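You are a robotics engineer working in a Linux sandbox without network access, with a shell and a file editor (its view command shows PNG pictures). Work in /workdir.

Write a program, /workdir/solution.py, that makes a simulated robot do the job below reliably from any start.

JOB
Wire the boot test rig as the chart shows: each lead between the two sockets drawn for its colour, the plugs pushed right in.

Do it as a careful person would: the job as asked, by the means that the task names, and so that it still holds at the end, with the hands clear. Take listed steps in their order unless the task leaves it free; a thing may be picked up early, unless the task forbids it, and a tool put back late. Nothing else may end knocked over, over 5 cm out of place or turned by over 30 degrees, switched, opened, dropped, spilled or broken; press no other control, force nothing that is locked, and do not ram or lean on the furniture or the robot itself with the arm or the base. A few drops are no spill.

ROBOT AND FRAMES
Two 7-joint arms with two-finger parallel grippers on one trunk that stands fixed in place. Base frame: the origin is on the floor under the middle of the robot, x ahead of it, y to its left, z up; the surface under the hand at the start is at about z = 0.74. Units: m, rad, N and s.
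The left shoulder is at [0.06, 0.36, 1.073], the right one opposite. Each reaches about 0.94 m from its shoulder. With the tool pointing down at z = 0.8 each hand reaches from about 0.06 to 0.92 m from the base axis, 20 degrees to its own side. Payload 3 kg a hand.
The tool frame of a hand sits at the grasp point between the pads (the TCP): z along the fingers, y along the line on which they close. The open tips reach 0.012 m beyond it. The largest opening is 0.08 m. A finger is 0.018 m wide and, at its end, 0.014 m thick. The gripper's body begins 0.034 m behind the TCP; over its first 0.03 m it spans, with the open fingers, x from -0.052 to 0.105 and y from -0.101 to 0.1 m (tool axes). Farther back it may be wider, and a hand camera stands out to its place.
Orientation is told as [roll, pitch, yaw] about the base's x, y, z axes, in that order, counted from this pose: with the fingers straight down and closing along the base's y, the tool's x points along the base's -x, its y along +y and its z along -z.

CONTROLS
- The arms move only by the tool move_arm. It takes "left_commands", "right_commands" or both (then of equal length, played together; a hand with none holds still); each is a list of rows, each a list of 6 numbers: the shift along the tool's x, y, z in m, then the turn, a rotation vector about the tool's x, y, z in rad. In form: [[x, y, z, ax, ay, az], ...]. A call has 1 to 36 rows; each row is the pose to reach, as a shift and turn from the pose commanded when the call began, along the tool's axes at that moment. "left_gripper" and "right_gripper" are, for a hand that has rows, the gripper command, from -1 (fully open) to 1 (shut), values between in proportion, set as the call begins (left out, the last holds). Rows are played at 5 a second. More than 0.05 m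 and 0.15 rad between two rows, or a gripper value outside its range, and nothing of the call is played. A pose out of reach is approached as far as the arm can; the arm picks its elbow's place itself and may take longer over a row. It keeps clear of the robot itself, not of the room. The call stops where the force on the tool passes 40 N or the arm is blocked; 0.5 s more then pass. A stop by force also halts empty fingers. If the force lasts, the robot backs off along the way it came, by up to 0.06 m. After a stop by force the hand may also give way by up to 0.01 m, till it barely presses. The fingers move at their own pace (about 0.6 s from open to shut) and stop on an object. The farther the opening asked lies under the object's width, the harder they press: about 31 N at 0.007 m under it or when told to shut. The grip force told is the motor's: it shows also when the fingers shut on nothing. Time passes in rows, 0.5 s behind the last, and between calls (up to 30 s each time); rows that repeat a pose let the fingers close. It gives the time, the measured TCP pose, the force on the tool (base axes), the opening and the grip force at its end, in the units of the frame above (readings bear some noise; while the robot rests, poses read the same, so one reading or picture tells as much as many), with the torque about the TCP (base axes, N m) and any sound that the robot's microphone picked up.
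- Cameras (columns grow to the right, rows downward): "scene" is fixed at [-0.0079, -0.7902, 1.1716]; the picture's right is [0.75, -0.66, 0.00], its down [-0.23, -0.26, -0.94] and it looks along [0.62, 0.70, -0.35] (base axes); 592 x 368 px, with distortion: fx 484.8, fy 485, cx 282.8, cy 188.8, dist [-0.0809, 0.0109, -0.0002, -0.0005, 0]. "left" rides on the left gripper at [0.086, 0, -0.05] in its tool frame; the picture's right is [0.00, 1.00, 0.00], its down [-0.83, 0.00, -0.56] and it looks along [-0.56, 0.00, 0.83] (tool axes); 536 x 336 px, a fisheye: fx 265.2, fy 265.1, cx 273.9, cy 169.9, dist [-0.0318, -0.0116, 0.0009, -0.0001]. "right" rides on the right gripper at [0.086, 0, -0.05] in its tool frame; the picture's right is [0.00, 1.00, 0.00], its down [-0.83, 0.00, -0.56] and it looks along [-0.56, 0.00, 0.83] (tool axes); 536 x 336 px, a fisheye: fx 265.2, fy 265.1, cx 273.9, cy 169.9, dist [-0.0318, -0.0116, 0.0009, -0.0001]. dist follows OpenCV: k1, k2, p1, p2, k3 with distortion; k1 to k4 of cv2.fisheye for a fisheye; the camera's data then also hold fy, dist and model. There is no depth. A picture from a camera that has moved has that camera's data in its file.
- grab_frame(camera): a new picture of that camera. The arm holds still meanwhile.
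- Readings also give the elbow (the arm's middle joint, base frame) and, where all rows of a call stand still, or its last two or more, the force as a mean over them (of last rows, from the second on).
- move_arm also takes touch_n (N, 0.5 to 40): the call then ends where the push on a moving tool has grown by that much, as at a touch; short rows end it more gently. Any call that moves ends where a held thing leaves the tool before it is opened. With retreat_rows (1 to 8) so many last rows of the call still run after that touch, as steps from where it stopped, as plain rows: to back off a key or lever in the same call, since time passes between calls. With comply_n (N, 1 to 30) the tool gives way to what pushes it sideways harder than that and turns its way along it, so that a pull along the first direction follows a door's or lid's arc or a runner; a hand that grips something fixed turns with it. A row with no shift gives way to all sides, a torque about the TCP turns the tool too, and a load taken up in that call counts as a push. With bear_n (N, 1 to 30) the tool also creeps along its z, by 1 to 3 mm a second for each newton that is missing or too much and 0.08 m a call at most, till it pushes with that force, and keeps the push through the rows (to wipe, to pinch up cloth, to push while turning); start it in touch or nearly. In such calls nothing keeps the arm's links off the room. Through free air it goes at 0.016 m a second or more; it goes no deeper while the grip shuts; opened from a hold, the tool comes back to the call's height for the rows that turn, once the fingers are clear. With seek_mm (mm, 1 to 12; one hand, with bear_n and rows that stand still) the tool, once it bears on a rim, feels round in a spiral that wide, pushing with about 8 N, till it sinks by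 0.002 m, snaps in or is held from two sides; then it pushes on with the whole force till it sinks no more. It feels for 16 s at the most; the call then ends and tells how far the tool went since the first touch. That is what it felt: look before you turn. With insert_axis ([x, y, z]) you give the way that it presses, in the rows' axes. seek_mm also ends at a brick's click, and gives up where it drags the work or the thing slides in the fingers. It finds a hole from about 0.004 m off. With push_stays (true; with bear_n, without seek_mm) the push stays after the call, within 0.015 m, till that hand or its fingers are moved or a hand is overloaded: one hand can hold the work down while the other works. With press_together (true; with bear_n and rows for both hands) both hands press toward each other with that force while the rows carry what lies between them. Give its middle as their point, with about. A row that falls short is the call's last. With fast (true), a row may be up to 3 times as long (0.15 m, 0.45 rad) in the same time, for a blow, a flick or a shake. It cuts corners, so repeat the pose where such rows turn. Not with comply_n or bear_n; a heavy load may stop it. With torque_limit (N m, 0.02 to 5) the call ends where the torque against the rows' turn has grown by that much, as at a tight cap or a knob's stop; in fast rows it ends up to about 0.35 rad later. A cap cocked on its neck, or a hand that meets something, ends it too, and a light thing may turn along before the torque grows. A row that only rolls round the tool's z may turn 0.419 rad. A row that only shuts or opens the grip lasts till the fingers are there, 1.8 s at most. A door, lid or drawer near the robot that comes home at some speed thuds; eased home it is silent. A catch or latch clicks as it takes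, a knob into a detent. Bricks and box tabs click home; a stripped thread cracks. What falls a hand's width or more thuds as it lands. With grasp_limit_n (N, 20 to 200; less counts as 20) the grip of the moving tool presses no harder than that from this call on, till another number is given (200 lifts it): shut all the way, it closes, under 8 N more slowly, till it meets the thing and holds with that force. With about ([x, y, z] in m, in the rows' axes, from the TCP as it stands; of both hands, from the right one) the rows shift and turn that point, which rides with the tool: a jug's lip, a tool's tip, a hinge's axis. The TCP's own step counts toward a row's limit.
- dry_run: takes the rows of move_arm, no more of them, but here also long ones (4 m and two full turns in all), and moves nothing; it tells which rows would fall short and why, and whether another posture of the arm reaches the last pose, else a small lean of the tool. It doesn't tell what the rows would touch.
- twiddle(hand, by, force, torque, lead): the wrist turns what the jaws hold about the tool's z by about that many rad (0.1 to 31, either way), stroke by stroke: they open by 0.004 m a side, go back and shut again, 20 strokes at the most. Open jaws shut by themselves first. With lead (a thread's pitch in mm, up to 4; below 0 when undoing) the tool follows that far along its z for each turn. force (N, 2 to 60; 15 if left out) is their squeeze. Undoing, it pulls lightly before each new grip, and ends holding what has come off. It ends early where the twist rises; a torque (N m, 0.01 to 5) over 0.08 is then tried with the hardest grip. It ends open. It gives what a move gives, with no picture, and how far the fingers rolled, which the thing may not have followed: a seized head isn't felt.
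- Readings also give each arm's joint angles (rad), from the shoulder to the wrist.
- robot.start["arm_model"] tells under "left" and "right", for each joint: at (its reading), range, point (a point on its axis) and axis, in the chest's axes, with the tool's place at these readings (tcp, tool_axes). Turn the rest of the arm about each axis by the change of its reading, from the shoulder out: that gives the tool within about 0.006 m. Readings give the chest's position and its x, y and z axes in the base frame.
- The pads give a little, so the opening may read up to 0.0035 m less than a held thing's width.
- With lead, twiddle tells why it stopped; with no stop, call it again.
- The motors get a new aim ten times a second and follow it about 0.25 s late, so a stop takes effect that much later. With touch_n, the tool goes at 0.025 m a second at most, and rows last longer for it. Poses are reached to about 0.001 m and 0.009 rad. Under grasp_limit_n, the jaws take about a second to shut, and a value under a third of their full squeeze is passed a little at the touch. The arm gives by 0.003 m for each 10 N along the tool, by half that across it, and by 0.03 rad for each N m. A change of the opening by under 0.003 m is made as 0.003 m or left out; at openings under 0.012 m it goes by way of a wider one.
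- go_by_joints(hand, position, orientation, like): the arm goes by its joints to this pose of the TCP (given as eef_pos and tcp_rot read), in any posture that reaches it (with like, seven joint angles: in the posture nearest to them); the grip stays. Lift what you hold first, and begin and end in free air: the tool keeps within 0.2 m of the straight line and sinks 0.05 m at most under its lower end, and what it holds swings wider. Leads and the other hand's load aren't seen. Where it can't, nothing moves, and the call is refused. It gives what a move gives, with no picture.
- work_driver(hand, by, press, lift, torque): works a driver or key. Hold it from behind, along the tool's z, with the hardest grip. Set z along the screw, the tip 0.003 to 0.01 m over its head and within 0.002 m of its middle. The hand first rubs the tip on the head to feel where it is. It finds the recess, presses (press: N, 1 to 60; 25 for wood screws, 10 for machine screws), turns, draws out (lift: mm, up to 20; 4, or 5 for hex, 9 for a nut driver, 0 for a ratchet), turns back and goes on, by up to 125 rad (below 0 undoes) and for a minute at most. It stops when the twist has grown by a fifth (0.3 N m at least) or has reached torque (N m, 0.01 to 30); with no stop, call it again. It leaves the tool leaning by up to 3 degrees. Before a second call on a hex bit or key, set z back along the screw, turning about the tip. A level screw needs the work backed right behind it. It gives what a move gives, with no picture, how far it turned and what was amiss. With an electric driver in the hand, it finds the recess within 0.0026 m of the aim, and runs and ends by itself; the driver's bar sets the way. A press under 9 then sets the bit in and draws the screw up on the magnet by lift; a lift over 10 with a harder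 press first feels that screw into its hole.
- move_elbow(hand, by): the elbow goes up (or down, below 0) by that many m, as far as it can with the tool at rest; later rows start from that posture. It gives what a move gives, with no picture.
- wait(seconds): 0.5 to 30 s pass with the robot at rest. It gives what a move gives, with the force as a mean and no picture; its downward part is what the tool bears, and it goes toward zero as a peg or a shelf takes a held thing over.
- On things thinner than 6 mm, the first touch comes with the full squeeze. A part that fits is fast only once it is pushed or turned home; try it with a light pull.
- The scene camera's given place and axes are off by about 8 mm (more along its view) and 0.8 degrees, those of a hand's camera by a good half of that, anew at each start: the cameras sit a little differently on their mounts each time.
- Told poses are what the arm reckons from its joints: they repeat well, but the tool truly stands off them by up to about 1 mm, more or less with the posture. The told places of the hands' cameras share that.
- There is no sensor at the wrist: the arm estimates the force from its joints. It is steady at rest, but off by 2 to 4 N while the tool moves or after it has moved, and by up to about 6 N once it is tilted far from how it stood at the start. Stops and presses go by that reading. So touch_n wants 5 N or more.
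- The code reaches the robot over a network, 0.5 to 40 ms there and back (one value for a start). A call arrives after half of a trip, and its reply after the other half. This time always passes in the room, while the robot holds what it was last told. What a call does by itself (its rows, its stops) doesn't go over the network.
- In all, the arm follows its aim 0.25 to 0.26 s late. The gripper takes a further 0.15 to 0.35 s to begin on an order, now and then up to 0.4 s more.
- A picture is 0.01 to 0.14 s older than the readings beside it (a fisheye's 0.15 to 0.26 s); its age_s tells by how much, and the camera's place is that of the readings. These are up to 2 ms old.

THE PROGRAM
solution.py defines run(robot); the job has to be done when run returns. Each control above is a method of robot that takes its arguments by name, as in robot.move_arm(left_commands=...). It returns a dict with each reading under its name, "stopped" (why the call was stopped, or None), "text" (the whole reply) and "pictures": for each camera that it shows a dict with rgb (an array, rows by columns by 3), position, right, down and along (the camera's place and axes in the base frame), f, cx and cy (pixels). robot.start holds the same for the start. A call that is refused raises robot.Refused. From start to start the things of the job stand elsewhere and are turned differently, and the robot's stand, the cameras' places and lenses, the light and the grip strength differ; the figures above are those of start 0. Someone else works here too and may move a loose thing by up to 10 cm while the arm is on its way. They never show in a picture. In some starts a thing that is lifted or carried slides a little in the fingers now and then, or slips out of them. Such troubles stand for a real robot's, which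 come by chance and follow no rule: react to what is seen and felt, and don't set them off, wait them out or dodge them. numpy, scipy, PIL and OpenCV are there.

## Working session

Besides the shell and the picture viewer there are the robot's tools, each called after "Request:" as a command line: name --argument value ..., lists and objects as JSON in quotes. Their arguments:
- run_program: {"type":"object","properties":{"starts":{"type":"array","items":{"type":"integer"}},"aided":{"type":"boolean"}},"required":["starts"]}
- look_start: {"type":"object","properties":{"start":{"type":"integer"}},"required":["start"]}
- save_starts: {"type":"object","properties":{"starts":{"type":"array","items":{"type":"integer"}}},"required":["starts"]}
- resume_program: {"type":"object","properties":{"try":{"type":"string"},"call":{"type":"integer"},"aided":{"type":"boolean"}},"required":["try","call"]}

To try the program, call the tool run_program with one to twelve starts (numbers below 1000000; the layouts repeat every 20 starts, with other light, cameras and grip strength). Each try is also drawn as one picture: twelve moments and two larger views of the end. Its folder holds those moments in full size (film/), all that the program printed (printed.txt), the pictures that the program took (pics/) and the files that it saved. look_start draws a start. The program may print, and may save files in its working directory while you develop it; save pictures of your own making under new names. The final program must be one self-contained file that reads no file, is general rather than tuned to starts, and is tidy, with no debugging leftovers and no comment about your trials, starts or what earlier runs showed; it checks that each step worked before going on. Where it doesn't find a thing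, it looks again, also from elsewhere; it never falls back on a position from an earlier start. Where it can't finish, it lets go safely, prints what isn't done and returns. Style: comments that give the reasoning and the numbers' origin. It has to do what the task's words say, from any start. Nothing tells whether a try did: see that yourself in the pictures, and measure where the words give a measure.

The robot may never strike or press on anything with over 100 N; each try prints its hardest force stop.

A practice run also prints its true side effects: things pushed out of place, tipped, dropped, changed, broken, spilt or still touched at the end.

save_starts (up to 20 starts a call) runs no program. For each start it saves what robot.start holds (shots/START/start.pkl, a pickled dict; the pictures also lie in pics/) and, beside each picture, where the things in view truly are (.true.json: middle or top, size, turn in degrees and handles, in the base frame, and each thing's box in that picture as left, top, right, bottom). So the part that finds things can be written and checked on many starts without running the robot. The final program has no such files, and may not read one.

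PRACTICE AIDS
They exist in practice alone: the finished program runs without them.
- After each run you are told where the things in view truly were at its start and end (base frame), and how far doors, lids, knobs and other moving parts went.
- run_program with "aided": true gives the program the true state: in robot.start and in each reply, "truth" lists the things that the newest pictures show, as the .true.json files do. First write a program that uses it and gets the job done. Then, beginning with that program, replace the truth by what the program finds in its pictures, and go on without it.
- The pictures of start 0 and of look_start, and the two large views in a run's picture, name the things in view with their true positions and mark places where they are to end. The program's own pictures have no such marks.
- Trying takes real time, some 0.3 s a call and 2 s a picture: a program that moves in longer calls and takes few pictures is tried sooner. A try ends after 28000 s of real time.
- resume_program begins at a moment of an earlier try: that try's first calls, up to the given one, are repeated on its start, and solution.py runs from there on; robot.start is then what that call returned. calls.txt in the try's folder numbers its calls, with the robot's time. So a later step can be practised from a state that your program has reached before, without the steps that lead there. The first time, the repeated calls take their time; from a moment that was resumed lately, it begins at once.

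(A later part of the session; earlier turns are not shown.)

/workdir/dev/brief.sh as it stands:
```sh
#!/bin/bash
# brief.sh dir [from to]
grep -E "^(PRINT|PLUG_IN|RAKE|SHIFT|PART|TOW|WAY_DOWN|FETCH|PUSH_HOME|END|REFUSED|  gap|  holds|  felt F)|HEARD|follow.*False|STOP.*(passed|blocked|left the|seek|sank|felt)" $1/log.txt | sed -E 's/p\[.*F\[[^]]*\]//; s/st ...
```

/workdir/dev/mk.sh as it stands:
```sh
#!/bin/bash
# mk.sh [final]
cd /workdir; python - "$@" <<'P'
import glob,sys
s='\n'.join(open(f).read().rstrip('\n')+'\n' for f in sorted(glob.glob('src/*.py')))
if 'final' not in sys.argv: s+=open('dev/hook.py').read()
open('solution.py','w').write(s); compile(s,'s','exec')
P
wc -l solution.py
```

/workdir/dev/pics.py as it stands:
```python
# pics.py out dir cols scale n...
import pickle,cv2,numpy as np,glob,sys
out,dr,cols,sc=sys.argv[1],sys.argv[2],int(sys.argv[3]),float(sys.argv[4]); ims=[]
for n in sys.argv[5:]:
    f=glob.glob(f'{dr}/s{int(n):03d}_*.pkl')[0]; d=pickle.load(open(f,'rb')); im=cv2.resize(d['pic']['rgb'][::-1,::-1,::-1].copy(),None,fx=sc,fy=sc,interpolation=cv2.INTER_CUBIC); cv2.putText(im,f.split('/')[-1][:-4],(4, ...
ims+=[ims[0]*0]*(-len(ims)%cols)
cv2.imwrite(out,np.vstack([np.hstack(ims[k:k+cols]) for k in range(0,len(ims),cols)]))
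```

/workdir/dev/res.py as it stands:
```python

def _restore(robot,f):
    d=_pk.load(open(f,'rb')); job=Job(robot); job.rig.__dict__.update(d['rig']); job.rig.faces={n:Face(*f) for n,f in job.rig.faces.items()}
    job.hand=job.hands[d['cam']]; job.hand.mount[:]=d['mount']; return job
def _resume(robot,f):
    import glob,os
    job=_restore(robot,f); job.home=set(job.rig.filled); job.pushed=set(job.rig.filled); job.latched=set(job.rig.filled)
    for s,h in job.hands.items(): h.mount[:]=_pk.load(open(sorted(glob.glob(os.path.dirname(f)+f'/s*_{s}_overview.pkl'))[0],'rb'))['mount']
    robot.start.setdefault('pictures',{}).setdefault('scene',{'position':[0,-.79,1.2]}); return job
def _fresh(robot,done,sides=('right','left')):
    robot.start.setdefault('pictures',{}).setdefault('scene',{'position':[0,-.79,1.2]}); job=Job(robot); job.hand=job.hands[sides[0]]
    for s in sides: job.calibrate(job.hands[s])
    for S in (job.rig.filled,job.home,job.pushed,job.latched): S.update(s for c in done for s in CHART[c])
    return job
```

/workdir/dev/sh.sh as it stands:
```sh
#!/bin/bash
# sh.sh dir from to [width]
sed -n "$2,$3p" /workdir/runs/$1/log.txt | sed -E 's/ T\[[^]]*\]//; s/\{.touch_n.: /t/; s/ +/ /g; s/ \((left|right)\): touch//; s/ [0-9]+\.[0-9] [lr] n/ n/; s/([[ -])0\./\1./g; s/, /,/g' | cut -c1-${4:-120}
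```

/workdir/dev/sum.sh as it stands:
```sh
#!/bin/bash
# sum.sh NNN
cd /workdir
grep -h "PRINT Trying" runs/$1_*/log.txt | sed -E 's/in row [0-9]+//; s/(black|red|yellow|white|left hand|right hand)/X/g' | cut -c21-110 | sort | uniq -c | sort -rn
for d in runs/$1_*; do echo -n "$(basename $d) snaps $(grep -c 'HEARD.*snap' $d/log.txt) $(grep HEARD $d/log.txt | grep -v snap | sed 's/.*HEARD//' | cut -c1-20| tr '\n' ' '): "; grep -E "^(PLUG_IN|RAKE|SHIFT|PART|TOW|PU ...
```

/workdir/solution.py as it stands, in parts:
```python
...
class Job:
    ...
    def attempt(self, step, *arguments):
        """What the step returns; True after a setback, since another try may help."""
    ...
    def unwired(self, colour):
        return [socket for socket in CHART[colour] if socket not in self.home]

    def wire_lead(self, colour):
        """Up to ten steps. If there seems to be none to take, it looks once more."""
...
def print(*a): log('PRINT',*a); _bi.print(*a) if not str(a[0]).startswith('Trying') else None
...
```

Request:
run_program --starts '[11000,11002,11004,11005,11006,11007,11009,11010,11012,11013,11017,11019]'

```text
start 11000: the program ran to its end; ended at 955 s after 420 calls; force stops 0; side effects: none; picture: runs/061_start11000/film.png
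truly, at the start (base frame, m): black lead middle [0.451, 0.084, 0.743]; black test plug middle [0.484, -0.084, 0.746], turned 19.0 degrees; black test plug middle [0.529, -0.068, 0.746], turned 19.0 degrees; red lead middle [0.532, -0.358, 0.743]; red test plug middle [0.479, -0.244, 0.746], turned 22.0 degrees; red test plug middle [0.524, -0.226, 0.746], turned 22.0 degrees; yellow lead middle [0.366, 0.099, 0.743]; yellow test plug middle [0.402, -0.025, 0.746], turned 27.0 degrees; yellow test plug middle [0.445, -0.003, 0.746], turned 27.0 degrees; white lead middle [0.412, -0.366, 0.742]; white data plug middle [0.34, -0.214, 0.744], turned 17.0 degrees; white data plug middle [0.386, -0.2, 0.744], turned 17.0 degrees; boot dock middle [0.662, -0.316, 0.774], turned -102.0 degrees; bench supply middle [0.696, 0.015, 0.787], turned -91.0 degrees; ammeter middle [0.685, -0.156, 0.782], turned -96.0 degrees
truly, at the end (base frame, m): black lead middle [0.463, -0.109, 0.752]; black test plug middle [0.577, -0.303, 0.774], turned 82.0 degrees; black test plug middle [0.607, 0.036, 0.774], turned 89.0 degrees; red lead middle [0.482, -0.09, 0.755]; red test plug middle [0.605, -0.04, 0.774], turned -91.0 degrees; red test plug middle [0.6, -0.106, 0.774], turned -96.0 degrees; yellow lead middle [0.466, -0.201, 0.757]; yellow test plug middle [0.583, -0.262, 0.774], turned 82.0 degrees; yellow test plug middle [0.596, -0.148, 0.774], turned 85.0 degrees; white lead middle [0.464, -0.124, 0.753]; white data plug middle [0.604, 0.074, 0.774], turned -91.0 degrees; white data plug middle [0.567, -0.346, 0.774], turned -100.0 degrees
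All eight plugs are home.

start 11002: the program ran to its end; ended at 864 s after 389 calls; force stops 0; side effects: none; picture: runs/061_start11002/film.png
truly, at the start (base frame, m): black lead middle [0.493, 0.18, 0.743]; black test plug middle [0.502, 0.008, 0.746], turned 11.0 degrees; black test plug middle [0.549, 0.017, 0.746], turned 11.0 degrees; red lead middle [0.555, -0.269, 0.743]; red test plug middle [0.517, -0.145, 0.746], turned 6.0 degrees; red test plug middle [0.565, -0.14, 0.746], turned 6.0 degrees; yellow lead middle [0.397, -0.008, 0.743]; yellow test plug middle [0.4, -0.138, 0.746], turned 12.0 degrees; yellow test plug middle [0.447, -0.128, 0.746], turned 12.0 degrees; white lead middle [0.441, -0.401, 0.742]; white data plug middle [0.402, -0.238, 0.744], turned 5.0 degrees; white data plug middle [0.45, -0.233, 0.744], turned 5.0 degrees; boot dock middle [0.693, -0.298, 0.774], turned -96.0 degrees; ammeter middle [0.72, -0.14, 0.782], turned -97.0 degrees; bench supply middle [0.709, 0.043, 0.787], turned -85.0 degrees; wiring chart middle [0.914, -0.204, 0.917], turned -100.0 degrees
truly, at the end (base frame, m): black lead middle [0.488, -0.119, 0.752]; black test plug middle [0.629, 0.059, 0.774], turned 92.0 degrees; black test plug middle [0.612, -0.287, 0.774], turned 84.0 degrees; red lead middle [0.51, -0.061, 0.757]; red test plug middle [0.631, -0.017, 0.774], turned -88.0 degrees; red test plug middle [0.636, -0.088, 0.774], turned -97.0 degrees; yellow lead middle [0.524, -0.128, 0.76]; yellow test plug middle [0.616, -0.245, 0.774], turned 85.0 degrees; yellow test plug middle [0.631, -0.129, 0.774], turned 83.0 degrees; white lead middle [0.496, -0.119, 0.756]; white data plug middle [0.623, 0.096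, 0.774], turned -84.0 degrees; white data plug middle [0.603, -0.331, 0.774], turned -98.0 degrees
All eight plugs are home.

start 11004: the program ran to its end; ended at 1287 s after 556 calls; force stops 4, the hardest at 58 N; side effects: none; picture: runs/061_start11004/film.png
truly, at the start (base frame, m): black lead middle [0.52, 0.312, 0.743]; black test plug middle [0.461, 0.151, 0.746], turned -12.0 degrees; black test plug middle [0.507, 0.141, 0.746], turned -12.0 degrees; red lead middle [0.527, -0.15, 0.743]; red test plug middle [0.481, -0.044, 0.746], turned 33.0 degrees; red test plug middle [0.521, -0.017, 0.746], turned 33.0 degrees; yellow lead middle [0.407, 0.164, 0.743]; yellow test plug middle [0.39, 0.035, 0.746], turned 3.0 degrees; yellow test plug middle [0.438, 0.038, 0.746], turned 3.0 degrees; white lead middle [0.428, -0.232, 0.742]; white data plug middle [0.358, -0.079, 0.744], turned 16.0 degrees; white data plug middle [0.404, -0.066, 0.744], turned 16.0 degrees; boot dock middle [0.632, -0.225, 0.774], turned -108.0 degrees; ammeter middle [0.65, -0.046, 0.782], turned -96.0 degrees; bench supply middle [0.666, 0.14, 0.787], turned -88.0 degrees; wiring chart middle [0.888, -0.08, 0.917], turned -102.0 degrees
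truly, at the end (base frame, m): black lead middle [0.436, -0.063, 0.756]; black test plug middle [0.573, -0.212, 0.774], turned 75.0 degrees; black test plug middle [0.583, 0.13, 0.774], turned 103.0 degrees; red lead middle [0.48, 0.054, 0.769]; red test plug middle [0.599, 0.056, 0.774], turned -77.0 degrees; red test plug middle [0.593, 0.004, 0.774], turned -99.0 degrees; yellow lead middle [0.475, -0.058, 0.758]; yellow test plug middle [0.583, -0.172, 0.774], turned 75.0 degrees; yellow test plug middle [0.587, -0.038, 0.774], turned 80.0 degrees; white lead middle [0.44, -0.048, 0.758]; white data plug middle [0.57, 0.165, 0.774], turned -75.0 degrees; white data plug middle [0.557, -0.255, 0.774], turned -105.0 degrees
All eight plugs are home.

start 11005: the program ran to its end; ended at 1378 s after 557 calls; force stops 0; side effects: none; picture: runs/061_start11005/film.png
truly, at the start (base frame, m): black lead middle [0.566, 0.239, 0.743]; black test plug middle [0.567, 0.068, 0.746], turned 8.0 degrees; black test plug middle [0.614, 0.074, 0.746], turned 8.0 degrees; red lead middle [0.611, -0.236, 0.743]; red test plug middle [0.588, -0.108, 0.746], turned -1.0 degrees; red test plug middle [0.636, -0.109, 0.746], turned -1.0 degrees; yellow lead middle [0.501, 0.224, 0.743]; yellow test plug middle [0.474, 0.098, 0.746], turned -1.0 degrees; yellow test plug middle [0.522, 0.096, 0.746], turned -1.0 degrees; white lead middle [0.553, -0.311, 0.742]; white data plug middle [0.49, -0.155, 0.744], turned 14.0 degrees; white data plug middle [0.536, -0.143, 0.744], turned 14.0 degrees; bench supply middle [0.74, 0.183, 0.787], turned -79.0 degrees; boot dock middle [0.79, -0.153, 0.774], turned -84.0 degrees; ammeter middle [0.771, 0.004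, 0.782], turned -86.0 degrees
truly, at the end (base frame, m): black lead middle [0.544, -0.003, 0.754]; black test plug middle [0.701, -0.16, 0.774], turned 96.0 degrees; black test plug middle [0.648, 0.186, 0.774], turned 100.0 degrees; red lead middle [0.587, -0.021, 0.763]; red test plug middle [0.662, 0.111, 0.774], turned -80.0 degrees; red test plug middle [0.668, 0.013, 0.774], turned -78.0 degrees; yellow lead middle [0.565, -0.08, 0.76]; yellow test plug middle [0.696, -0.119, 0.774], turned 96.0 degrees; yellow test plug middle [0.679, -0.028, 0.774], turned 105.0 degrees; white lead middle [0.584, -0.035, 0.755]; white data plug middle [0.637, 0.221, 0.774], turned -77.0 degrees; white data plug middle [0.701, -0.206, 0.774], turned 96.0 degrees
All eight plugs are home.

start 11006: the program ran to its end; ended at 976 s after 461 calls; force stops 0; side effects: none; picture: runs/061_start11006/film.png
truly, at the start (base frame, m): black lead middle [0.441, 0.231, 0.743]; black test plug middle [0.508, 0.084, 0.746], turned 28.0 degrees; black test plug middle [0.556, 0.092, 0.746], turned 33.0 degrees; red lead middle [0.5, -0.217, 0.743]; red test plug middle [0.489, -0.087, 0.746], turned -6.0 degrees; red test plug middle [0.537, -0.092, 0.746], turned -6.0 degrees; yellow lead middle [0.394, 0.208, 0.744]; yellow test plug middle [0.361, 0.086, 0.746], turned 0.0 degrees; yellow test plug middle [0.408, 0.076, 0.746], turned -1.0 degrees; white lead middle [0.405, -0.36, 0.742]; white data plug middle [0.372, -0.195, 0.744], turned 3.0 degrees; white data plug middle [0.42, -0.193, 0.744], turned 3.0 degrees; bench supply middle [0.694, 0.103, 0.787], turned -87.0 degrees; boot dock middle [0.661, -0.236, 0.774], turned -98.0 degrees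; ammeter middle [0.704, -0.067, 0.782], turned -87.0 degrees; wiring chart middle [0.918, -0.006, 0.917], turned -87.0 degrees
truly, at the end (base frame, m): black lead middle [0.479, -0.053, 0.757]; black test plug middle [0.598, -0.232, 0.774], turned -102.0 degrees; black test plug middle [0.603, 0.117, 0.774], turned -86.0 degrees; red lead middle [0.485, -0.009, 0.755]; red test plug middle [0.608, 0.041, 0.774], turned -87.0 degrees; red test plug middle [0.612, -0.029, 0.774], turned -87.0 degrees; yellow lead middle [0.488, -0.123, 0.756]; yellow test plug middle [0.607, -0.191, 0.774], turned 78.0 degrees; yellow test plug middle [0.614, -0.071, 0.774], turned 93.0 degrees; white lead middle [0.468, -0.054, 0.756]; white data plug middle [0.597, 0.155, 0.774], turned -86.0 degrees; white data plug middle [0.585, -0.275, 0.774], turned -100.0 degrees; scrap tray middle [0.602, 0.864, 0.752], turned -87.0 degrees
All eight plugs are home.

start 11007: the program ran to its end; ended at 1246 s after 601 calls; force stops 0; side effects: none; picture: runs/061_start11007/film.png
truly, at the start (base frame, m): black lead middle [0.594, 0.153, 0.743]; black test plug middle [0.586, -0.019, 0.746], turned 7.0 degrees; black test plug middle [0.635, -0.014, 0.746], turned 6.0 degrees; red lead middle [0.616, -0.259, 0.743]; red test plug middle [0.592, -0.135, 0.746], turned 7.0 degrees; red test plug middle [0.64, -0.129, 0.746], turned 7.0 degrees; yellow lead middle [0.559, 0.147, 0.745]; yellow test plug middle [0.474, 0.047, 0.746], turned -30.0 degrees; yellow test plug middle [0.514, 0.027, 0.746], turned -30.0 degrees; white lead middle [0.49, -0.316, 0.742]; white data plug middle [0.475, -0.149, 0.744], turned -3.0 degrees; white data plug middle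 [0.523, -0.151, 0.744], turned -3.0 degrees; boot dock middle [0.741, -0.288, 0.774], turned -99.0 degrees; bench supply middle [0.783, 0.043, 0.787], turned -95.0 degrees; ammeter middle [0.796, -0.124, 0.782], turned -93.0 degrees
truly, at the end (base frame, m): black lead middle [0.599, -0.1, 0.767]; black test plug middle [0.697, -0.284, 0.774], turned -93.0 degrees; black test plug middle [0.711, 0.074, 0.774], turned 83.0 degrees; red lead middle [0.585, -0.031, 0.752]; red test plug middle [0.701, -0.001, 0.774], turned -98.0 degrees; red test plug middle [0.708, -0.077, 0.774], turned -93.0 degrees; yellow lead middle [0.602, -0.178, 0.768]; yellow test plug middle [0.706, -0.119, 0.774], turned 87.0 degrees; yellow test plug middle [0.7, -0.242, 0.774], turned 86.0 degrees; white lead middle [0.584, -0.097, 0.755]; white data plug middle [0.712, 0.112, 0.774], turned -96.0 degrees; white data plug middle [0.69, -0.329, 0.774], turned -92.0 degrees
All eight plugs are home.

start 11009: the program ran to its end; ended at 917 s after 405 calls; force stops 0; side effects: none; picture: runs/061_start11009/film.png
truly, at the start (base frame, m): black lead middle [0.571, 0.272, 0.743]; black test plug middle [0.545, 0.102, 0.746], turned -1.0 degrees; black test plug middle [0.593, 0.102, 0.746], turned 0.0 degrees; red lead middle [0.503, -0.144, 0.747]; red test plug middle [0.538, -0.028, 0.747], turned -31.0 degrees; red test plug middle [0.584, -0.034, 0.746], turned -30.0 degrees; yellow lead middle [0.498, 0.098, 0.743]; yellow test plug middle [0.438, -0.017, 0.746], turned -17.0 degrees; yellow test plug middle [0.484, -0.031, 0.746], turned -17.0 degrees; white lead middle [0.536, -0.271, 0.742]; white data plug middle [0.448, -0.123, 0.744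], turned 26.0 degrees; white data plug middle [0.485, -0.117, 0.744], turned 19.0 degrees; bench supply middle [0.75, 0.139, 0.787], turned -84.0 degrees; boot dock middle [0.771, -0.203, 0.774], turned -90.0 degrees; ammeter middle [0.762, -0.04, 0.782], turned -91.0 degrees
truly, at the end (base frame, m): black lead middle [0.563, -0.045, 0.757]; black test plug middle [0.682, -0.202, 0.774], turned 90.0 degrees; black test plug middle [0.658, 0.148, 0.774], turned 96.0 degrees; red lead middle [0.589, -0.028, 0.764]; red test plug middle [0.666, 0.073, 0.774], turned -84.0 degrees; red test plug middle [0.681, 0.003, 0.774], turned -91.0 degrees; yellow lead middle [0.575, -0.11, 0.764]; yellow test plug middle [0.682, -0.16, 0.774], turned -90.0 degrees; yellow test plug middle [0.68, -0.039, 0.774], turned 88.0 degrees; white lead middle [0.577, -0.064, 0.758]; white data plug middle [0.65, 0.186, 0.774], turned -83.0 degrees; white data plug middle [0.678, -0.247, 0.774], turned -89.0 degrees
All eight plugs are home.

start 11010: the program ran to its end; ended at 1049 s after 509 calls; force stops 0; side effects: none; picture: runs/061_start11010/film.png
truly, at the start (base frame, m): black lead middle [0.486, 0.202, 0.744]; black test plug middle [0.441, 0.037, 0.746], turned -1.0 degrees; black test plug middle [0.489, 0.031, 0.746], turned -5.0 degrees; red lead middle [0.548, -0.302, 0.743]; red test plug middle [0.506, -0.193, 0.746], turned 30.0 degrees; red test plug middle [0.547, -0.169, 0.746], turned 30.0 degrees; yellow lead middle [0.446, 0.061, 0.744]; yellow test plug middle [0.371, -0.045, 0.746], turned -21.0 degrees; yellow test plug middle [0.414, -0.065, 0.746], turned -23.0 degrees; white lead middle [0.322, -0.305, 0.742]; white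 data plug middle [0.328, -0.137, 0.744], turned -10.0 degrees; white data plug middle [0.375, -0.146, 0.744], turned -10.0 degrees; bench supply middle [0.648, 0.051, 0.787], turned -81.0 degrees; boot dock middle [0.661, -0.3, 0.774], turned -99.0 degrees
truly, at the end (base frame, m): black lead middle [0.43, -0.121, 0.753]; black test plug middle [0.573, -0.285, 0.774], turned 81.0 degrees; black test plug middle [0.578, 0.055, 0.774], turned 101.0 degrees; red lead middle [0.471, -0.033, 0.756]; red test plug middle [0.592, -0.019, 0.774], turned -79.0 degrees; red test plug middle [0.592, -0.086, 0.774], turned -94.0 degrees; yellow lead middle [0.478, -0.137, 0.756]; yellow test plug middle [0.58, -0.243, 0.774], turned 81.0 degrees; yellow test plug middle [0.589, -0.128, 0.774], turned 86.0 degrees; white lead middle [0.439, -0.121, 0.757]; white data plug middle [0.567, 0.092, 0.775], turned -79.0 degrees; white data plug middle [0.562, -0.328, 0.774], turned -100.0 degrees
All eight plugs are home.

start 11012: the program ran to its end; ended at 918 s after 415 calls; force stops 1, the hardest at 40 N; side effects: none; picture: runs/061_start11012/film.png
truly, at the start (base frame, m): black lead middle [0.528, 0.283, 0.743]; black test plug middle [0.582, 0.119, 0.746], turned 26.0 degrees; black test plug middle [0.625, 0.141, 0.746], turned 26.0 degrees; red lead middle [0.62, -0.175, 0.743]; red test plug middle [0.54, -0.073, 0.746], turned 27.0 degrees; red test plug middle [0.582, -0.051, 0.746], turned 27.0 degrees; yellow lead middle [0.485, 0.121, 0.743]; yellow test plug middle [0.475, -0.008, 0.746], turned 7.0 degrees; yellow test plug middle [0.523, -0.003, 0.746], turned 7.0 degrees; white lead middle [0.4, -0.289, 0.722]; white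 data plug middle [0.449, -0.133, 0.744], turned -26.0 degrees; white data plug middle [0.491, -0.155, 0.744], turned -28.0 degrees; bench supply middle [0.781, 0.149, 0.787], turned -86.0 degrees; boot dock middle [0.79, -0.191, 0.774], turned -90.0 degrees
truly, at the end (base frame, m): black lead middle [0.659, 0.052, 0.767]; black test plug middle [0.695, 0.166, 0.774], turned 93.0 degrees; black test plug middle [0.699, -0.191, 0.774], turned 90.0 degrees; red lead middle [0.583, 0.018, 0.761]; red test plug middle [0.698, 0.09, 0.774], turned -87.0 degrees; red test plug middle [0.696, 0.013, 0.774], turned -94.0 degrees; yellow lead middle [0.59, -0.089, 0.761]; yellow test plug middle [0.699, -0.149, 0.774], turned 90.0 degrees; yellow test plug middle [0.693, -0.029, 0.774], turned 85.0 degrees; white lead middle [0.614, -0.012, 0.757]; white data plug middle [0.696, -0.236, 0.774], turned -90.0 degrees; white data plug middle [0.689, 0.204, 0.775], turned -86.0 degrees
All eight plugs are home.

start 11013: the program ran to its end; ended at 1073 s after 512 calls; force stops 1, the hardest at 40 N; side effects: none; picture: runs/061_start11013/film.png
truly, at the start (base frame, m): black lead middle [0.658, 0.106, 0.743]; black test plug middle [0.543, -0.022, 0.746], turned -34.0 degrees; black test plug middle [0.583, -0.049, 0.746], turned -34.0 degrees; red lead middle [0.545, -0.293, 0.743]; red test plug middle [0.516, -0.166, 0.746], turned 2.0 degrees; red test plug middle [0.564, -0.164, 0.746], turned 2.0 degrees; yellow lead middle [0.526, 0.038, 0.743]; yellow test plug middle [0.449, -0.067, 0.746], turned -26.0 degrees; yellow test plug middle [0.492, -0.088, 0.746], turned -26.0 degrees; white lead middle [0.435, -0.431, 0.742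]; white data plug middle [0.44, -0.263, 0.744], turned -10.0 degrees; white data plug middle [0.487, -0.271, 0.744], turned -10.0 degrees; boot dock middle [0.679, -0.321, 0.774], turned -100.0 degrees; bench supply middle [0.778, 0.005, 0.787], turned -95.0 degrees; ammeter middle [0.74, -0.167, 0.782], turned -96.0 degrees
truly, at the end (base frame, m): black lead middle [0.541, -0.087, 0.756]; black test plug middle [0.69, 0.032, 0.774], turned 85.0 degrees; black test plug middle [0.624, -0.284, 0.774], turned 73.0 degrees; red lead middle [0.558, -0.089, 0.755]; red test plug middle [0.683, -0.044, 0.774], turned -95.0 degrees; red test plug middle [0.676, -0.119, 0.774], turned -96.0 degrees; yellow lead middle [0.557, -0.17, 0.761]; yellow test plug middle [0.671, -0.161, 0.774], turned -91.0 degrees; yellow test plug middle [0.637, -0.244, 0.774], turned 72.0 degrees; white lead middle [0.527, -0.1, 0.751]; white data plug middle [0.689, 0.07, 0.774], turned -94.0 degrees; white data plug middle [0.607, -0.324, 0.773], turned -111.0 degrees
All eight plugs are home.

start 11017: the program ran to its end; ended at 1132 s after 485 calls; force stops 0; side effects: none; picture: runs/061_start11017/film.png
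truly, at the start (base frame, m): black lead middle [0.424, 0.101, 0.745]; black test plug middle [0.458, -0.065, 0.746], turned 20.0 degrees; black test plug middle [0.503, -0.048, 0.746], turned 20.0 degrees; red lead middle [0.517, -0.258, 0.743]; red test plug middle [0.509, -0.132, 0.746], turned 0.0 degrees; red test plug middle [0.557, -0.131, 0.746], turned 0.0 degrees; yellow lead middle [0.433, 0.156, 0.743]; yellow test plug middle [0.382, 0.037, 0.746], turned -12.0 degrees; yellow test plug middle [0.429, 0.027, 0.746], turned -12.0 degrees; white lead middle [0.316, -0.306, 0.739]; white data plug middle [0.342, -0.14, 0.744], turned -17.0 degrees; white data plug middle [0.388, -0.154, 0.744], turned -17.0 degrees; boot dock middle [0.642, -0.255, 0.774], turned -94.0 degrees; bench supply middle [0.654, 0.088, 0.787], turned -87.0 degrees; ammeter middle [0.676, -0.091, 0.782], turned -89.0 degrees; wiring chart middle [0.875, -0.125, 0.917], turned -88.0 degrees
truly, at the end (base frame, m): black lead middle [0.436, -0.057, 0.755]; black test plug middle [0.584, -0.251, 0.774], turned 86.0 degrees; black test plug middle [0.567, 0.105, 0.774], turned 92.0 degrees; red lead middle [0.454, -0.014, 0.755]; red test plug middle [0.569, 0.029, 0.774], turned -88.0 degrees; red test plug middle [0.589, -0.049, 0.774], turned -90.0 degrees; yellow lead middle [0.477, -0.158, 0.761]; yellow test plug middle [0.586, -0.21, 0.774], turned 87.0 degrees; yellow test plug middle [0.589, -0.091, 0.774], turned 90.0 degrees; white lead middle [0.454, -0.075, 0.755]; white data plug middle [0.562, 0.142, 0.774], turned -86.0 degrees; white data plug middle [0.577, -0.295, 0.774], turned -96.0 degrees; scrap tray middle [0.606, 0.844, 0.752], turned -88.0 degrees
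All eight plugs are home.

start 11019: the program ran to its end; ended at 845 s after 379 calls; force stops 0; side effects: none; picture: runs/061_start11019/film.png
truly, at the start (base frame, m): black lead middle [0.633, 0.193, 0.743]; black test plug middle [0.587, 0.044, 0.746], turned -32.0 degrees; black test plug middle [0.628, 0.019, 0.746], turned -32.0 degrees; red lead middle [0.627, -0.26, 0.743]; red test plug middle [0.577, -0.14, 0.746], turned 12.0 degrees; red test plug middle [0.624, -0.13, 0.746], turned 12.0 degrees; yellow lead middle [0.51, 0.09, 0.743]; yellow test plug middle [0.483, -0.037, 0.746], turned -1.0 degrees; yellow test plug middle [0.531, -0.038, 0.746], turned -1.0 degrees; white lead middle [0.451, -0.274, 0.742]; white data plug middle [0.46, -0.106, 0.744], turned -12.0 degrees; white data plug middle [0.507, -0.116, 0.744], turned -12.0 degrees; bench supply middle [0.803, 0.143, 0.787], turned -85.0 degrees; boot dock middle [0.801, -0.202, 0.774], turned -94.0 degrees
truly, at the end (base frame, m): black lead middle [0.635, -0.038, 0.764]; black test plug middle [0.712, 0.155, 0.774], turned 94.0 degrees; black test plug middle [0.715, -0.197, 0.774], turned 87.0 degrees; red lead middle [0.598, 0.03, 0.752]; red test plug middle [0.718, 0.079, 0.774], turned -85.0 degrees; red test plug middle [0.722, 0.014, 0.774], turned -92.0 degrees; yellow lead middle [0.596, -0.084, 0.757]; yellow test plug middle [0.717, -0.155, 0.774], turned 87.0 degrees; yellow test plug middle [0.721, -0.028, 0.774], turned 88.0 degrees; white lead middle [0.633, -0.022, 0.755]; white data plug middle [0.709, -0.241, 0.774], turned -94.0 degrees; white data plug middle [0.705, 0.192, 0.774], turned -85.0 degrees
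All eight plugs are home.
```

```bash
cd /workdir; dev/sum.sh 061; for s in 11004 11013; do dev/brief.sh runs/061_start$s 1 45 | cut -c1-110; done
```

```text
      4 the fingers missed the lead, or caught another one too
      3 a finger came down on something thicker than a cable
      2 the X stopped: stopped  (X): the force on the tool changed by as much as was asked; the co
      1 too little of the bench is in view
      1 the X stopped: out of reach
061_start11000 snaps 8 : B bn B rk rb ~ rn R R W W Y yb Y 
061_start11002 snaps 8 : B bk B rk R R wb W wu W Y Y 
061_start11004 snaps 8 : bk bb B P B rk ru rn R P rb rn R W W Y yb * yn * Y! ~ * Y P 
061_start11005 snaps 8 : bk B bn B rk ru * rb * ru R rn rb R W wn wu wu ~ wn wc W Y yb Y 
061_start11006 snaps 8 : rk R R Y yu Y B bu bn B W W 
061_start11007 snaps 8 : rk R R Y yb Y ba B bu * bu * bk bb bp bu B W wu W 
061_start11009 snaps 8 : bb B B W wn W R rc R yu Y Y 
061_start11010 snaps 8 : rk R R Y yn Y bn B bb B W * wa ~ wb W 
061_start11012 snaps 8 : B bn B R rb R W W yb * Y yh Y 
061_start11013 snaps 8 : bb B bn B rk R ~ * R P R W W yu Y Y 
061_start11017 snaps 8  thud  : B bn B rk rk R rn R W ~ * W wn W yb ~ yn Y yc Y 
061_start11019 snaps 8 : B bk B rb R ra R W W Y Y 

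PRINT order black red white yellow
RAKE <black [0.462, 0.155] -102 s1.18 n46>  left 
TOW <black [0.447, 0.155] -104 s1.13 n46> body left 
PLUG_IN <black [0.484, 0.044] -28 s1.06 n35>  left (dock -)
  #97 204.5 l n8   T[0.12, -0.28, 0.12] w0.0108  STOP 8 (left): LIMIT 40 N 
  gap (dock -) black -> 0.0035 
PUSH_HOME (dock -) black 0.0035 +snap@243.8
PLUG_IN <black [0.54, 0.12] 8 s1.14 n30>  left (supply -) +snap@310.8
RAKE <red [0.484, -0.047] 123 s1.16 n49>  right 
TOW <red [0.42, -0.052] 138 s1.17 n45> underpass right 
TOW <red [0.401, -0.265] 94 s1.18 n50> neck} right 
PLUG_IN <red [0.482, 0.083] 41 s0.97 n29>  right (supply +)
  #251 580.8 r n8   T[-0.73, -0.04, -0.29] w0.0108  STOP 8 (right): LIMIT 58 N 
  gap (supply +) red -> 0.0030 
PUSH_HOME (supply +) red 0.0035 +snap@612.1
TOW <red [0.411, -0.165] -48 s1.17 n46> body right 
TOW <red [0.54, 0.023] 48 s1.16 n30> neck} right 
PLUG_IN <red [0.487, 0.044] 26 s1.15 n28>  right (ammeter A) +snap@800.0
PLUG_IN <white [0.358, -0.079] 106 s1.14 n46>  right (supply USB) back +snap@876.3
PLUG_IN <white [0.448, -0.078] 31 s1.12 n29>  right (dock USB) +snap@943.0
PLUG_IN <yellow [0.442, 0.009] -87 s1.18 n46>  left (ammeter COM) +snap@1020.6
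TOW <yellow [0.365, 0.007] -97 s1.08 n45> body left 
  #462 1059.2 l n4 {'left_gripper': 1.0}  T[0.26, -0.16, 0.1] w0.0012  STOP 4 (left): LIMIT 55 N 
! the fingers missed the lead, or caught another one too
TOW <yellow [0.37, 0.004] -104 s1.05 n27> neck} left 
! the fingers missed the lead, or caught another one too
PLUG_IN <yellow [0.367, 0.003] -99 s1.07 n30> 0.0 left (dock +) back
WAY_DOWN 0.7547
! the left hand stopped:  15 (left hand): touch
PLUG_IN <yellow [0.461, -0.105] -42 s0.97 n47>  left (dock +)
  #518 1210.4 l n8   T[0.14, 0.02, 0.2] w0.0105  STOP 8 (left): LIMIT 40 N 
  gap (dock +) yellow -> 0.0025 
PUSH_HOME (dock +) yellow 0.0035 +snap@1236.3
PRINT All eight plugs are home.
END sim 1287.2 calls 556 cpu 57

PRINT order black red white yellow
TOW <black [0.545, -0.019] -124 s1.17 n50> body left 
PLUG_IN <black [0.468, -0.195] -50 s1.01 n50>  left (supply -) +snap@165.9
TOW <black [0.604, -0.081] -53 s1.15 n40> neck} left 
PLUG_IN <black [0.472, -0.199] -57 s1.00 n47>  right (dock -) +snap@296.3
RAKE <red [0.519, -0.17] 90 s1.19 n50>  right 
PLUG_IN <red [0.503, -0.169] 95 s0.92 n50>  right (supply +)
WAY_DOWN 0.7547
! the right hand stopped:  22 (right hand): touch
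PLUG_IN <red [0.594, -0.05] -3 s0.96 n24>  right (supply +)
  #194 456.6 r n8   T[-0.3, -0.1, 0.05] w0.011  STOP 8 (right): LIMIT 40 N 
PUSH_HOME (supply +) red 0.0035 +snap@483.7
PLUG_IN <red [0.599, -0.153] -10 s0.96 n26>  right (ammeter A) +snap@547.3
PLUG_IN <white [0.44, -0.263] 80 s1.13 n46>  right (supply USB) +snap@639.8
PLUG_IN <white [0.507, -0.272] -51 s1.13 n50>  right (dock USB) +snap@736.9
TOW <yellow [0.475, -0.066] -101 s1.08 n50> underpass left 
PLUG_IN <yellow [0.494, 0.061] -124 s1.18 n29>  left (ammeter COM) +snap@900.7
PLUG_IN <yellow [0.544, -0.069] -40 s0.96 n50>  right (dock +) +snap@992.0
  holds (dock +) yellow -> True 
PRINT All eight plugs are home.
END sim 1073.2 calls 512 cpu 58
```

```bash
cd /workdir; n=$(grep -n "#251 " runs/061_start11004/log.txt | cut -d: -f1); dev/sh.sh 061_start11004 $((n-12)) $((n+2)) 110; n=$(grep -n "#462 " runs/061_start11004/log.txt | cut -d: -f1); dev/sh.sh 061_start11004 $((n-6)) $((n+2)) 110; grep -h "  gap" runs/061_start11013/log.txt | tail -8 | cut -c1-60; python dev/pics.py /tmp/a.png runs/061_start11004 1 1.2 $(head -$n runs/061_start11004/log.txt | awk '/PIC.*close/{p=substr($3,2,3)}END{print p}'); python dev/pics.py /tmp/b.png runs/061_start11013 1 1.2 $(awk '/PIC/{p=substr($3,2,3)}/gap \(dock USB/{q=p}END{print q}' runs/061_start11013/log.txt); python -c "
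import cv2,numpy as np
cv2.imwrite('/tmp/a.png',np.hstack([cv2.imread('/tmp/a.png'),cv2.imread('/tmp/b.png')]))"
```

```text
 #240 n8 p[.5574,.0792,.7849] r[.0,-.43,.04] F[-7.3,-3.4,.0] w0.0105 
 #241 n2 p[.5574,.0792,.785] r[.0,-.43,.04] F[-13.8,-4.4,1.2] w0.0105 
 #242 n8 p[.5583,.0785,.7846] r[.0,-.43,.04] F[-10.3,-3.7,-2.4] w0.0105 
 #243 n8 p[.559,.0778,.7845] r[-.0,-.43,.04] F[-8.7,-.6,-1.4] w0.0108 
 #244 n8 p[.5599,.0773,.7838] r[-.01,-.43,.04] F[-10.9,-3.3,-1.1] w0.0108 
 #245 n8 p[.5611,.0768,.7837] r[-.0,-.43,.04] F[-8.1,-1.5,-1.7] w0.0108 
 #246 n8 p[.5623,.0765,.7832] r[-.01,-.43,.05] F[-10.4,-3.5,-1.7] w0.0108 
 #247 n8 p[.5645,.0758,.7829] r[-.0,-.43,.04] F[-15.1,-5.9,-2.4] w0.0108 
 #248 n8 p[.567,.0752,.7825] r[-.0,-.43,.04] F[-12.8,-3.9,-.8] w0.0108 
 #249 n8 p[.5689,.0741,.7822] r[-.0,-.43,.05] F[-16.9,-7.1,-1.8] w0.0108 
 #250 PIC s048_right_press
 follow supply -> True .63 dz .1
 #251 n8 p[.5746,.0729,.7819] r[-.11,-.42,.11] F[-1.3,.6,.1] w0.0108 STOP 8 (right): the force on the tool pas
 press -> True 
 draw_back (supply +) red -> None (0.0019 .0000 .0236)
 no tow <yellow [.365,.007] -97 s1.08 n45> underpass_pinches clear .096 room .000
TOW <yellow [.365,.007] -97 s1.08 n45> ((dock +)) body_pinches left 
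TOUCH_DOWN [.365,.007,.752,-1.696,.0] .0210 .0045 .0140
 #459 n16 {'left_gripper': .48} p[.3648,.0067,.8756] r[.0,-.0,-1.7] F[.7,-1.5,1.2] w0.0207 
 #460 n22 t10.0} p[.3649,.0067,.766] r[.0,.0,-1.7] F[-1.2,-.8,2.0] w0.0207 
 #461 n8 t6.0} p[.3649,.0064,.7578] r[.0,.0,-1.69] F[1.2,1.4,3.7] w0.0207 
 #462 n4 {'left_gripper': 1.0} p[.3645,.0058,.7642] r[.0,-.0,-1.69] F[-.1,-1.2,5.8] w0.0012 STOP 4 (left): the
PRINT Trying again: the fingers missed the lead,or caught another one too
 #463 n4 {'left_gripper': .38} p[.3641,.006,.764] r[.0,-.0,-1.69] F[-.6,-.7,-.2] w0.0252 
  gap (dock -) black -> 0.0000 
  gap (supply -) black -> -0.0005 
  gap (ammeter A) red -> -0.0010 
  gap (supply +) red -> -0.0005 
  gap (dock +) yellow -> -0.0005 
  gap (ammeter COM) yellow -> 0.0005 
  gap (dock USB) white -> 0.0000 
  gap (supply USB) white -> -0.0010 
```

View /tmp/a.png

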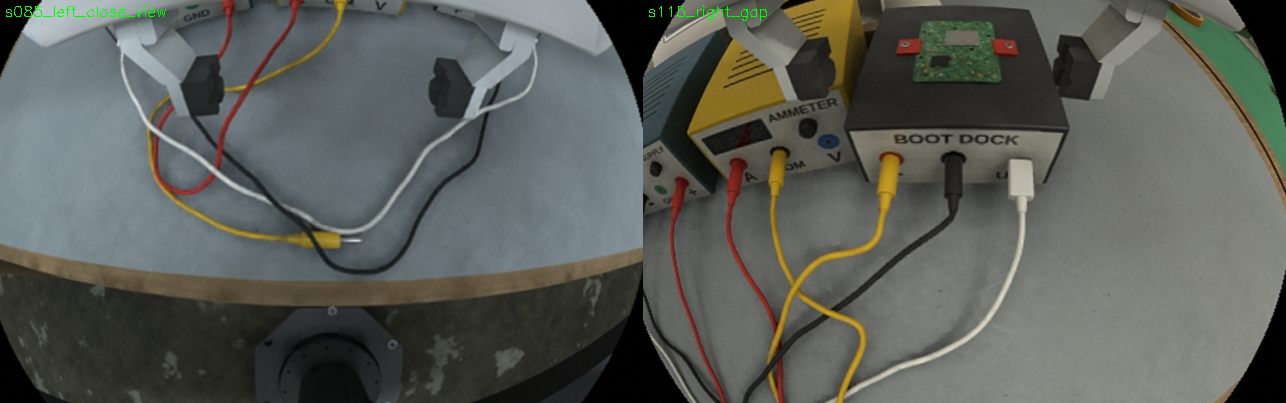

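```bash
cd /workdir; grep -E "passed its limit at (4[6-9]|[5-9][0-9]|[0-9]{3})" runs/0[3456]*/log.txt | sed -E 's/runs\///; s/\/log.txt: +/ /; s/p\[.*STOP.*limit at//; s/\(the readings.*//; s/ [0-9]+\.[0-9] [lr]//' | cut -c1-90; grep -A1 "#251 " runs/061_start11004/log.txt | head -1 | cut -c1-420; grep -B3 "#251 " runs/061_start11004/log.txt | head -1 | cut -c1-200; python dev/pics.py /tmp/a.png runs/061_start11004 2 1.2 48 49
```

```text
032_start24 #452 n8   54 N 
043_start6010 #566 n2   51 N 
061_start11004 #251 n8   58 N 
061_start11004 #462 n4 {'left_gripper': 1.0}  55 N 
  #251 580.8 r n8  p[0.5746, 0.0729, 0.7819] r[-0.11, -0.42, 0.11] F[-1.3, 0.6, 0.1] T[-0.73, -0.04, -0.29] w0.0108  STOP 8 (right): the force on the tool passed its limit at 58 N (the readings are from after the stop)
  #249 577.9 r n8  p[0.5689, 0.0741, 0.7822] r[-0.0, -0.43, 0.05] F[-16.9, -7.1, -1.8] T[-0.01, 0.14, -0.08] w0.0108  
```

View /tmp/a.png

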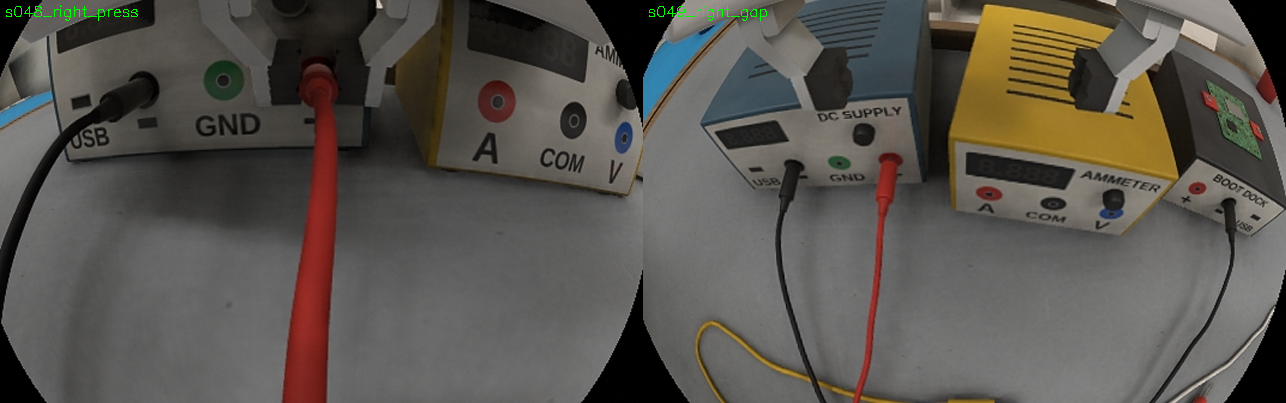

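```bash
cd /workdir; dev/mk.sh final; python dev/lint.py; grep -nEi "start [0-9]|trial|earlier run|layout|debug|open\(|pickle|truth|imwrite|TODO" solution.py; awk 'length>120' solution.py | wc -l; sed -n 1,80p solution.py; sed -n '/def trailing_place/,/^def rakes/p' solution.py | tail -14
```

```text
1829 solution.py
unused local search row
1039:def lies_open(bench, plug):
1050:    if (room_at(bench, plug, pinch_ground(shape.width, front=0.002)) >= room and lies_open(bench, plug)
1065:    if lies_open(bench, plug):
0
"""Wires the boot test rig: four leads, eight plugs, three instruments.

The hand cameras are first calibrated on the instruments' front panels. Then,
plug by plug: find it from above, grip it with the fingers leaning toward its
tip, push it into its socket till it snaps, and look whether it sits flush.
A plug that can't be gripped where it lies is raked or towed to a free place.
"""
from collections import namedtuple
from contextlib import suppress
from functools import partial
from itertools import islice

import cv2
import numpy as np
from scipy.optimize import least_squares, minimize
from scipy.spatial.transform import Rotation

UP = np.array([0.0, 0.0, 1.0])
TABLE_Z = 0.74  # as told; the fingers feel the bench within 1 mm of it, better than pictures tell

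# ----------------------------------------------------------------------------
# The rig. Lengths are in m, measured in rectified close-up pictures.
# ----------------------------------------------------------------------------

# The chart, with each lead's left socket first.
CHART = {
    "black": (("supply", "-"), ("dock", "-")),
    "red": (("supply", "+"), ("ammeter", "A")),
    "yellow": (("ammeter", "COM"), ("dock", "+")),
    "white": (("supply", "USB"), ("dock", "USB")),
}

# Paint, as red, green and blue relative to the light grey of a panel.
LIGHT, DARK = (1.0, 1.0, 1.0), (0.15, 0.15, 0.15)
RED, GREEN, BLUE = (1.0, 0.2, 0.2), (0.2, 0.7, 0.3), (0.15, 0.35, 1.0)

SOCKET_HEIGHT = 0.034
CASE_DEPTH = 0.160
# A mark on a panel: its middle (right of the panel's middle, over the bench) and size.
Mark = namedtuple("Mark", "right up width height round paint")
Case = namedtuple("Case", "width height paint knob marks")


def ring(right, paint):
    return Mark(right, SOCKET_HEIGHT, 0.017, 0.017, True, paint)


def slot(right):
    return Mark(right, SOCKET_HEIGHT, 0.0135, 0.006, False, DARK)


def display(right, up):
    return Mark(right, up, 0.061, 0.022, False, DARK)


CASES = {
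    "supply": Case(0.160, 0.095, (0.4, 0.6, 0.75), (0.046, 0.064), {
        "USB": slot(-0.057), "-": ring(-0.019, DARK), "GND": ring(0.019, GREEN),
        "+": ring(0.057, RED), "display": display(-0.040, 0.073)}),
    "ammeter": Case(0.135, 0.085, (1.5, 1.15, 0.2), (0.035, 0.055), {
        "A": ring(-0.042, RED), "COM": ring(0.0, DARK), "V": ring(0.042, BLUE),
        "display": display(-0.0275, 0.063)}),
    "dock": Case(0.140, 0.068, (0.35, 0.35, 0.35), None, {
        "+": ring(-0.044, RED), "-": ring(-0.002, DARK), "USB": slot(0.043)}),
}

# A plug is a metal pin, a body, and a tapered sleeve from which the cable runs.
# twist (rad): a round pin turns freely in its socket, a flat one only by its play.
Shape = namedtuple("Shape", "pin length width height twist")
BANANA = Shape(0.016, 0.030, 0.012, 0.012, 0.12)
USB = Shape(0.009, 0.028, 0.016, 0.008, 0.03)
SLEEVE = 0.009
SHAPES = {"black": BANANA, "red": BANANA, "yellow": BANANA, "white": USB}
LEAD_LENGTHS = {"black": 0.62, "red": 0.45, "yellow": 0.44, "white": 0.60}  # between the plugs' middles

# ----------------------------------------------------------------------------
# The gripper, in tool axes.
# ----------------------------------------------------------------------------

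CAMERA = np.array([0.086, 0.0, -0.05])
    # The hand has room from 11 cm before the panels on. The bench ends at 28 cm, and the plug may land 5 cm off.
    middle, yaw = bench.rig.front()
    outs = (middle[:2] - np.array([lands, releases])) @ heading(yaw)[:2]
    trespass = abs(outs - np.clip(outs, 0.11, [[0.22], [0.26]])).max(0)
    # 6 cm of slack stay toward a wired end, but rather not much more: it would fall in loops.
    for socket in bench.rig.filled.intersection(CHART[plug.colour]):
        span = np.linalg.norm(releases - bench.rig.mouth(socket)[0][:2], axis=1)
        excess = LEAD_LENGTHS[plug.colour] - span - behind - 0.06
        trespass += np.maximum(-excess, 0.04 * excess)
    best = (np.minimum(room, 0.02) - 0.006 * abs(turn) - 0.03 * far - trespass).argmax()
    return Plug(plug.colour, np.r_[lands[best], TABLE_Z], away + turn[best] + np.pi, 0.0, None)


def rakes(bench, plug, room):
```

```bash
cd /workdir; grep -E "PIC.*(gap|overview)" runs/061_start11019/log.txt | head -5
```

```text
  #26 PIC s010_right_overview
  #32 PIC s012_left_overview
  #66 PIC s017_left_gap
  #68 PIC s018_left_overview
  #81 PIC s020_left_overview
```

```bash
cd /workdir; dev/mk.sh >/dev/null && cat dev/res.py >> solution.py; cat >> solution.py <<'P'
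def _run(robot):
    job=_resume(robot,'/workdir/runs/061_start11019/s018_left_overview.pkl'); s=next(iter(job.rig.filled)); job.latched.clear()
    job.attempt(job.check_socket,s,'black'); print('after check',job.home,job.latched,job.rig.filled); job.wire_lead('black'); print('unwired',job.unwired('black'))
P
```

```text
(no output)
```

Request:
resume_program --try "061_start11019" --call 68

```text
start 11019: the program ran to its end; ended at 474 s after 150 calls; force stops 0; side effects: none; picture: runs/062_start11019/film.png
truly, at the start (base frame, m): black lead middle [0.633, 0.193, 0.743]; black test plug middle [0.587, 0.044, 0.746], turned -32.0 degrees; black test plug middle [0.628, 0.019, 0.746], turned -32.0 degrees; red lead middle [0.627, -0.26, 0.743]; red test plug middle [0.577, -0.14, 0.746], turned 12.0 degrees; red test plug middle [0.624, -0.13, 0.746], turned 12.0 degrees; yellow lead middle [0.51, 0.09, 0.743]; yellow test plug middle [0.483, -0.037, 0.746], turned -1.0 degrees; yellow test plug middle [0.531, -0.038, 0.746], turned -1.0 degrees; white lead middle [0.451, -0.274, 0.742]; white data plug middle [0.46, -0.106, 0.744], turned -12.0 degrees; white data plug middle [0.507, -0.116, 0.744], turned -12.0 degrees; bench supply middle [0.803, 0.143, 0.787], turned -85.0 degrees; boot dock middle [0.801, -0.202, 0.774], turned -94.0 degrees
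truly, at the end (base frame, m): black lead middle [0.597, -0.012, 0.755]; black test plug middle [0.713, 0.156, 0.774], turned 95.0 degrees; black test plug middle [0.714, -0.193, 0.774], turned 85.0 degrees; red lead middle [0.627, -0.26, 0.743]; red test plug middle [0.577, -0.14, 0.746], turned 12.0 degrees; red test plug middle [0.624, -0.13, 0.746], turned 12.0 degrees; yellow lead middle [0.509, 0.09, 0.743]; yellow test plug middle [0.483, -0.036, 0.746], turned 2.0 degrees; yellow test plug middle [0.534, -0.038, 0.746], turned -1.0 degrees; white lead middle [0.451, -0.274, 0.742]; white data plug middle [0.46, -0.106, 0.744], turned -12.0 degrees; white data plug middle [0.507, -0.116, 0.744], turned -12.0 degrees; boot dock middle [0.804, -0.201, 0.774], turned -93.0 degrees; ammeter middle [0.811, -0.031, 0.782], turned -92.0 degrees; wiring chart middle [1.005, -0.09, 0.917], turned -94.0 degrees; bench supply middle [0.805, 0.144, 0.787], turned -86.0 degrees
after check set() set() {('supply', '-')}
unwired []
```

```bash
cd /workdir; dev/brief.sh runs/062_start11019; dev/mk.sh final
```

```text
  holds (supply -) black 0.1200 -> False 
  #16 159.3 l n8   T[-0.16, 0.09, 0.06] w0.011 HEARD pop 
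! the black plug did not snap in
PRINT after check set() set() {('supply', '-')}
  gap (supply -) black -> None 
! the black plug is not in its socket
PLUG_IN <black [0.577, 0.028] -30 s0.99 n50>  left (supply -) +snap@277.9
RAKE <black [0.632, 0.019] -99 s1.20 n50>  left 
TOW <black [0.605, 0.017] -105 s1.19 n50> body left 
PLUG_IN <black [0.595, -0.089] -26 s1.07 n50>  right (dock -) back +snap@456.5
PRINT unwired []
END sim 473.9 calls 150 cpu 15
1829 solution.py
```

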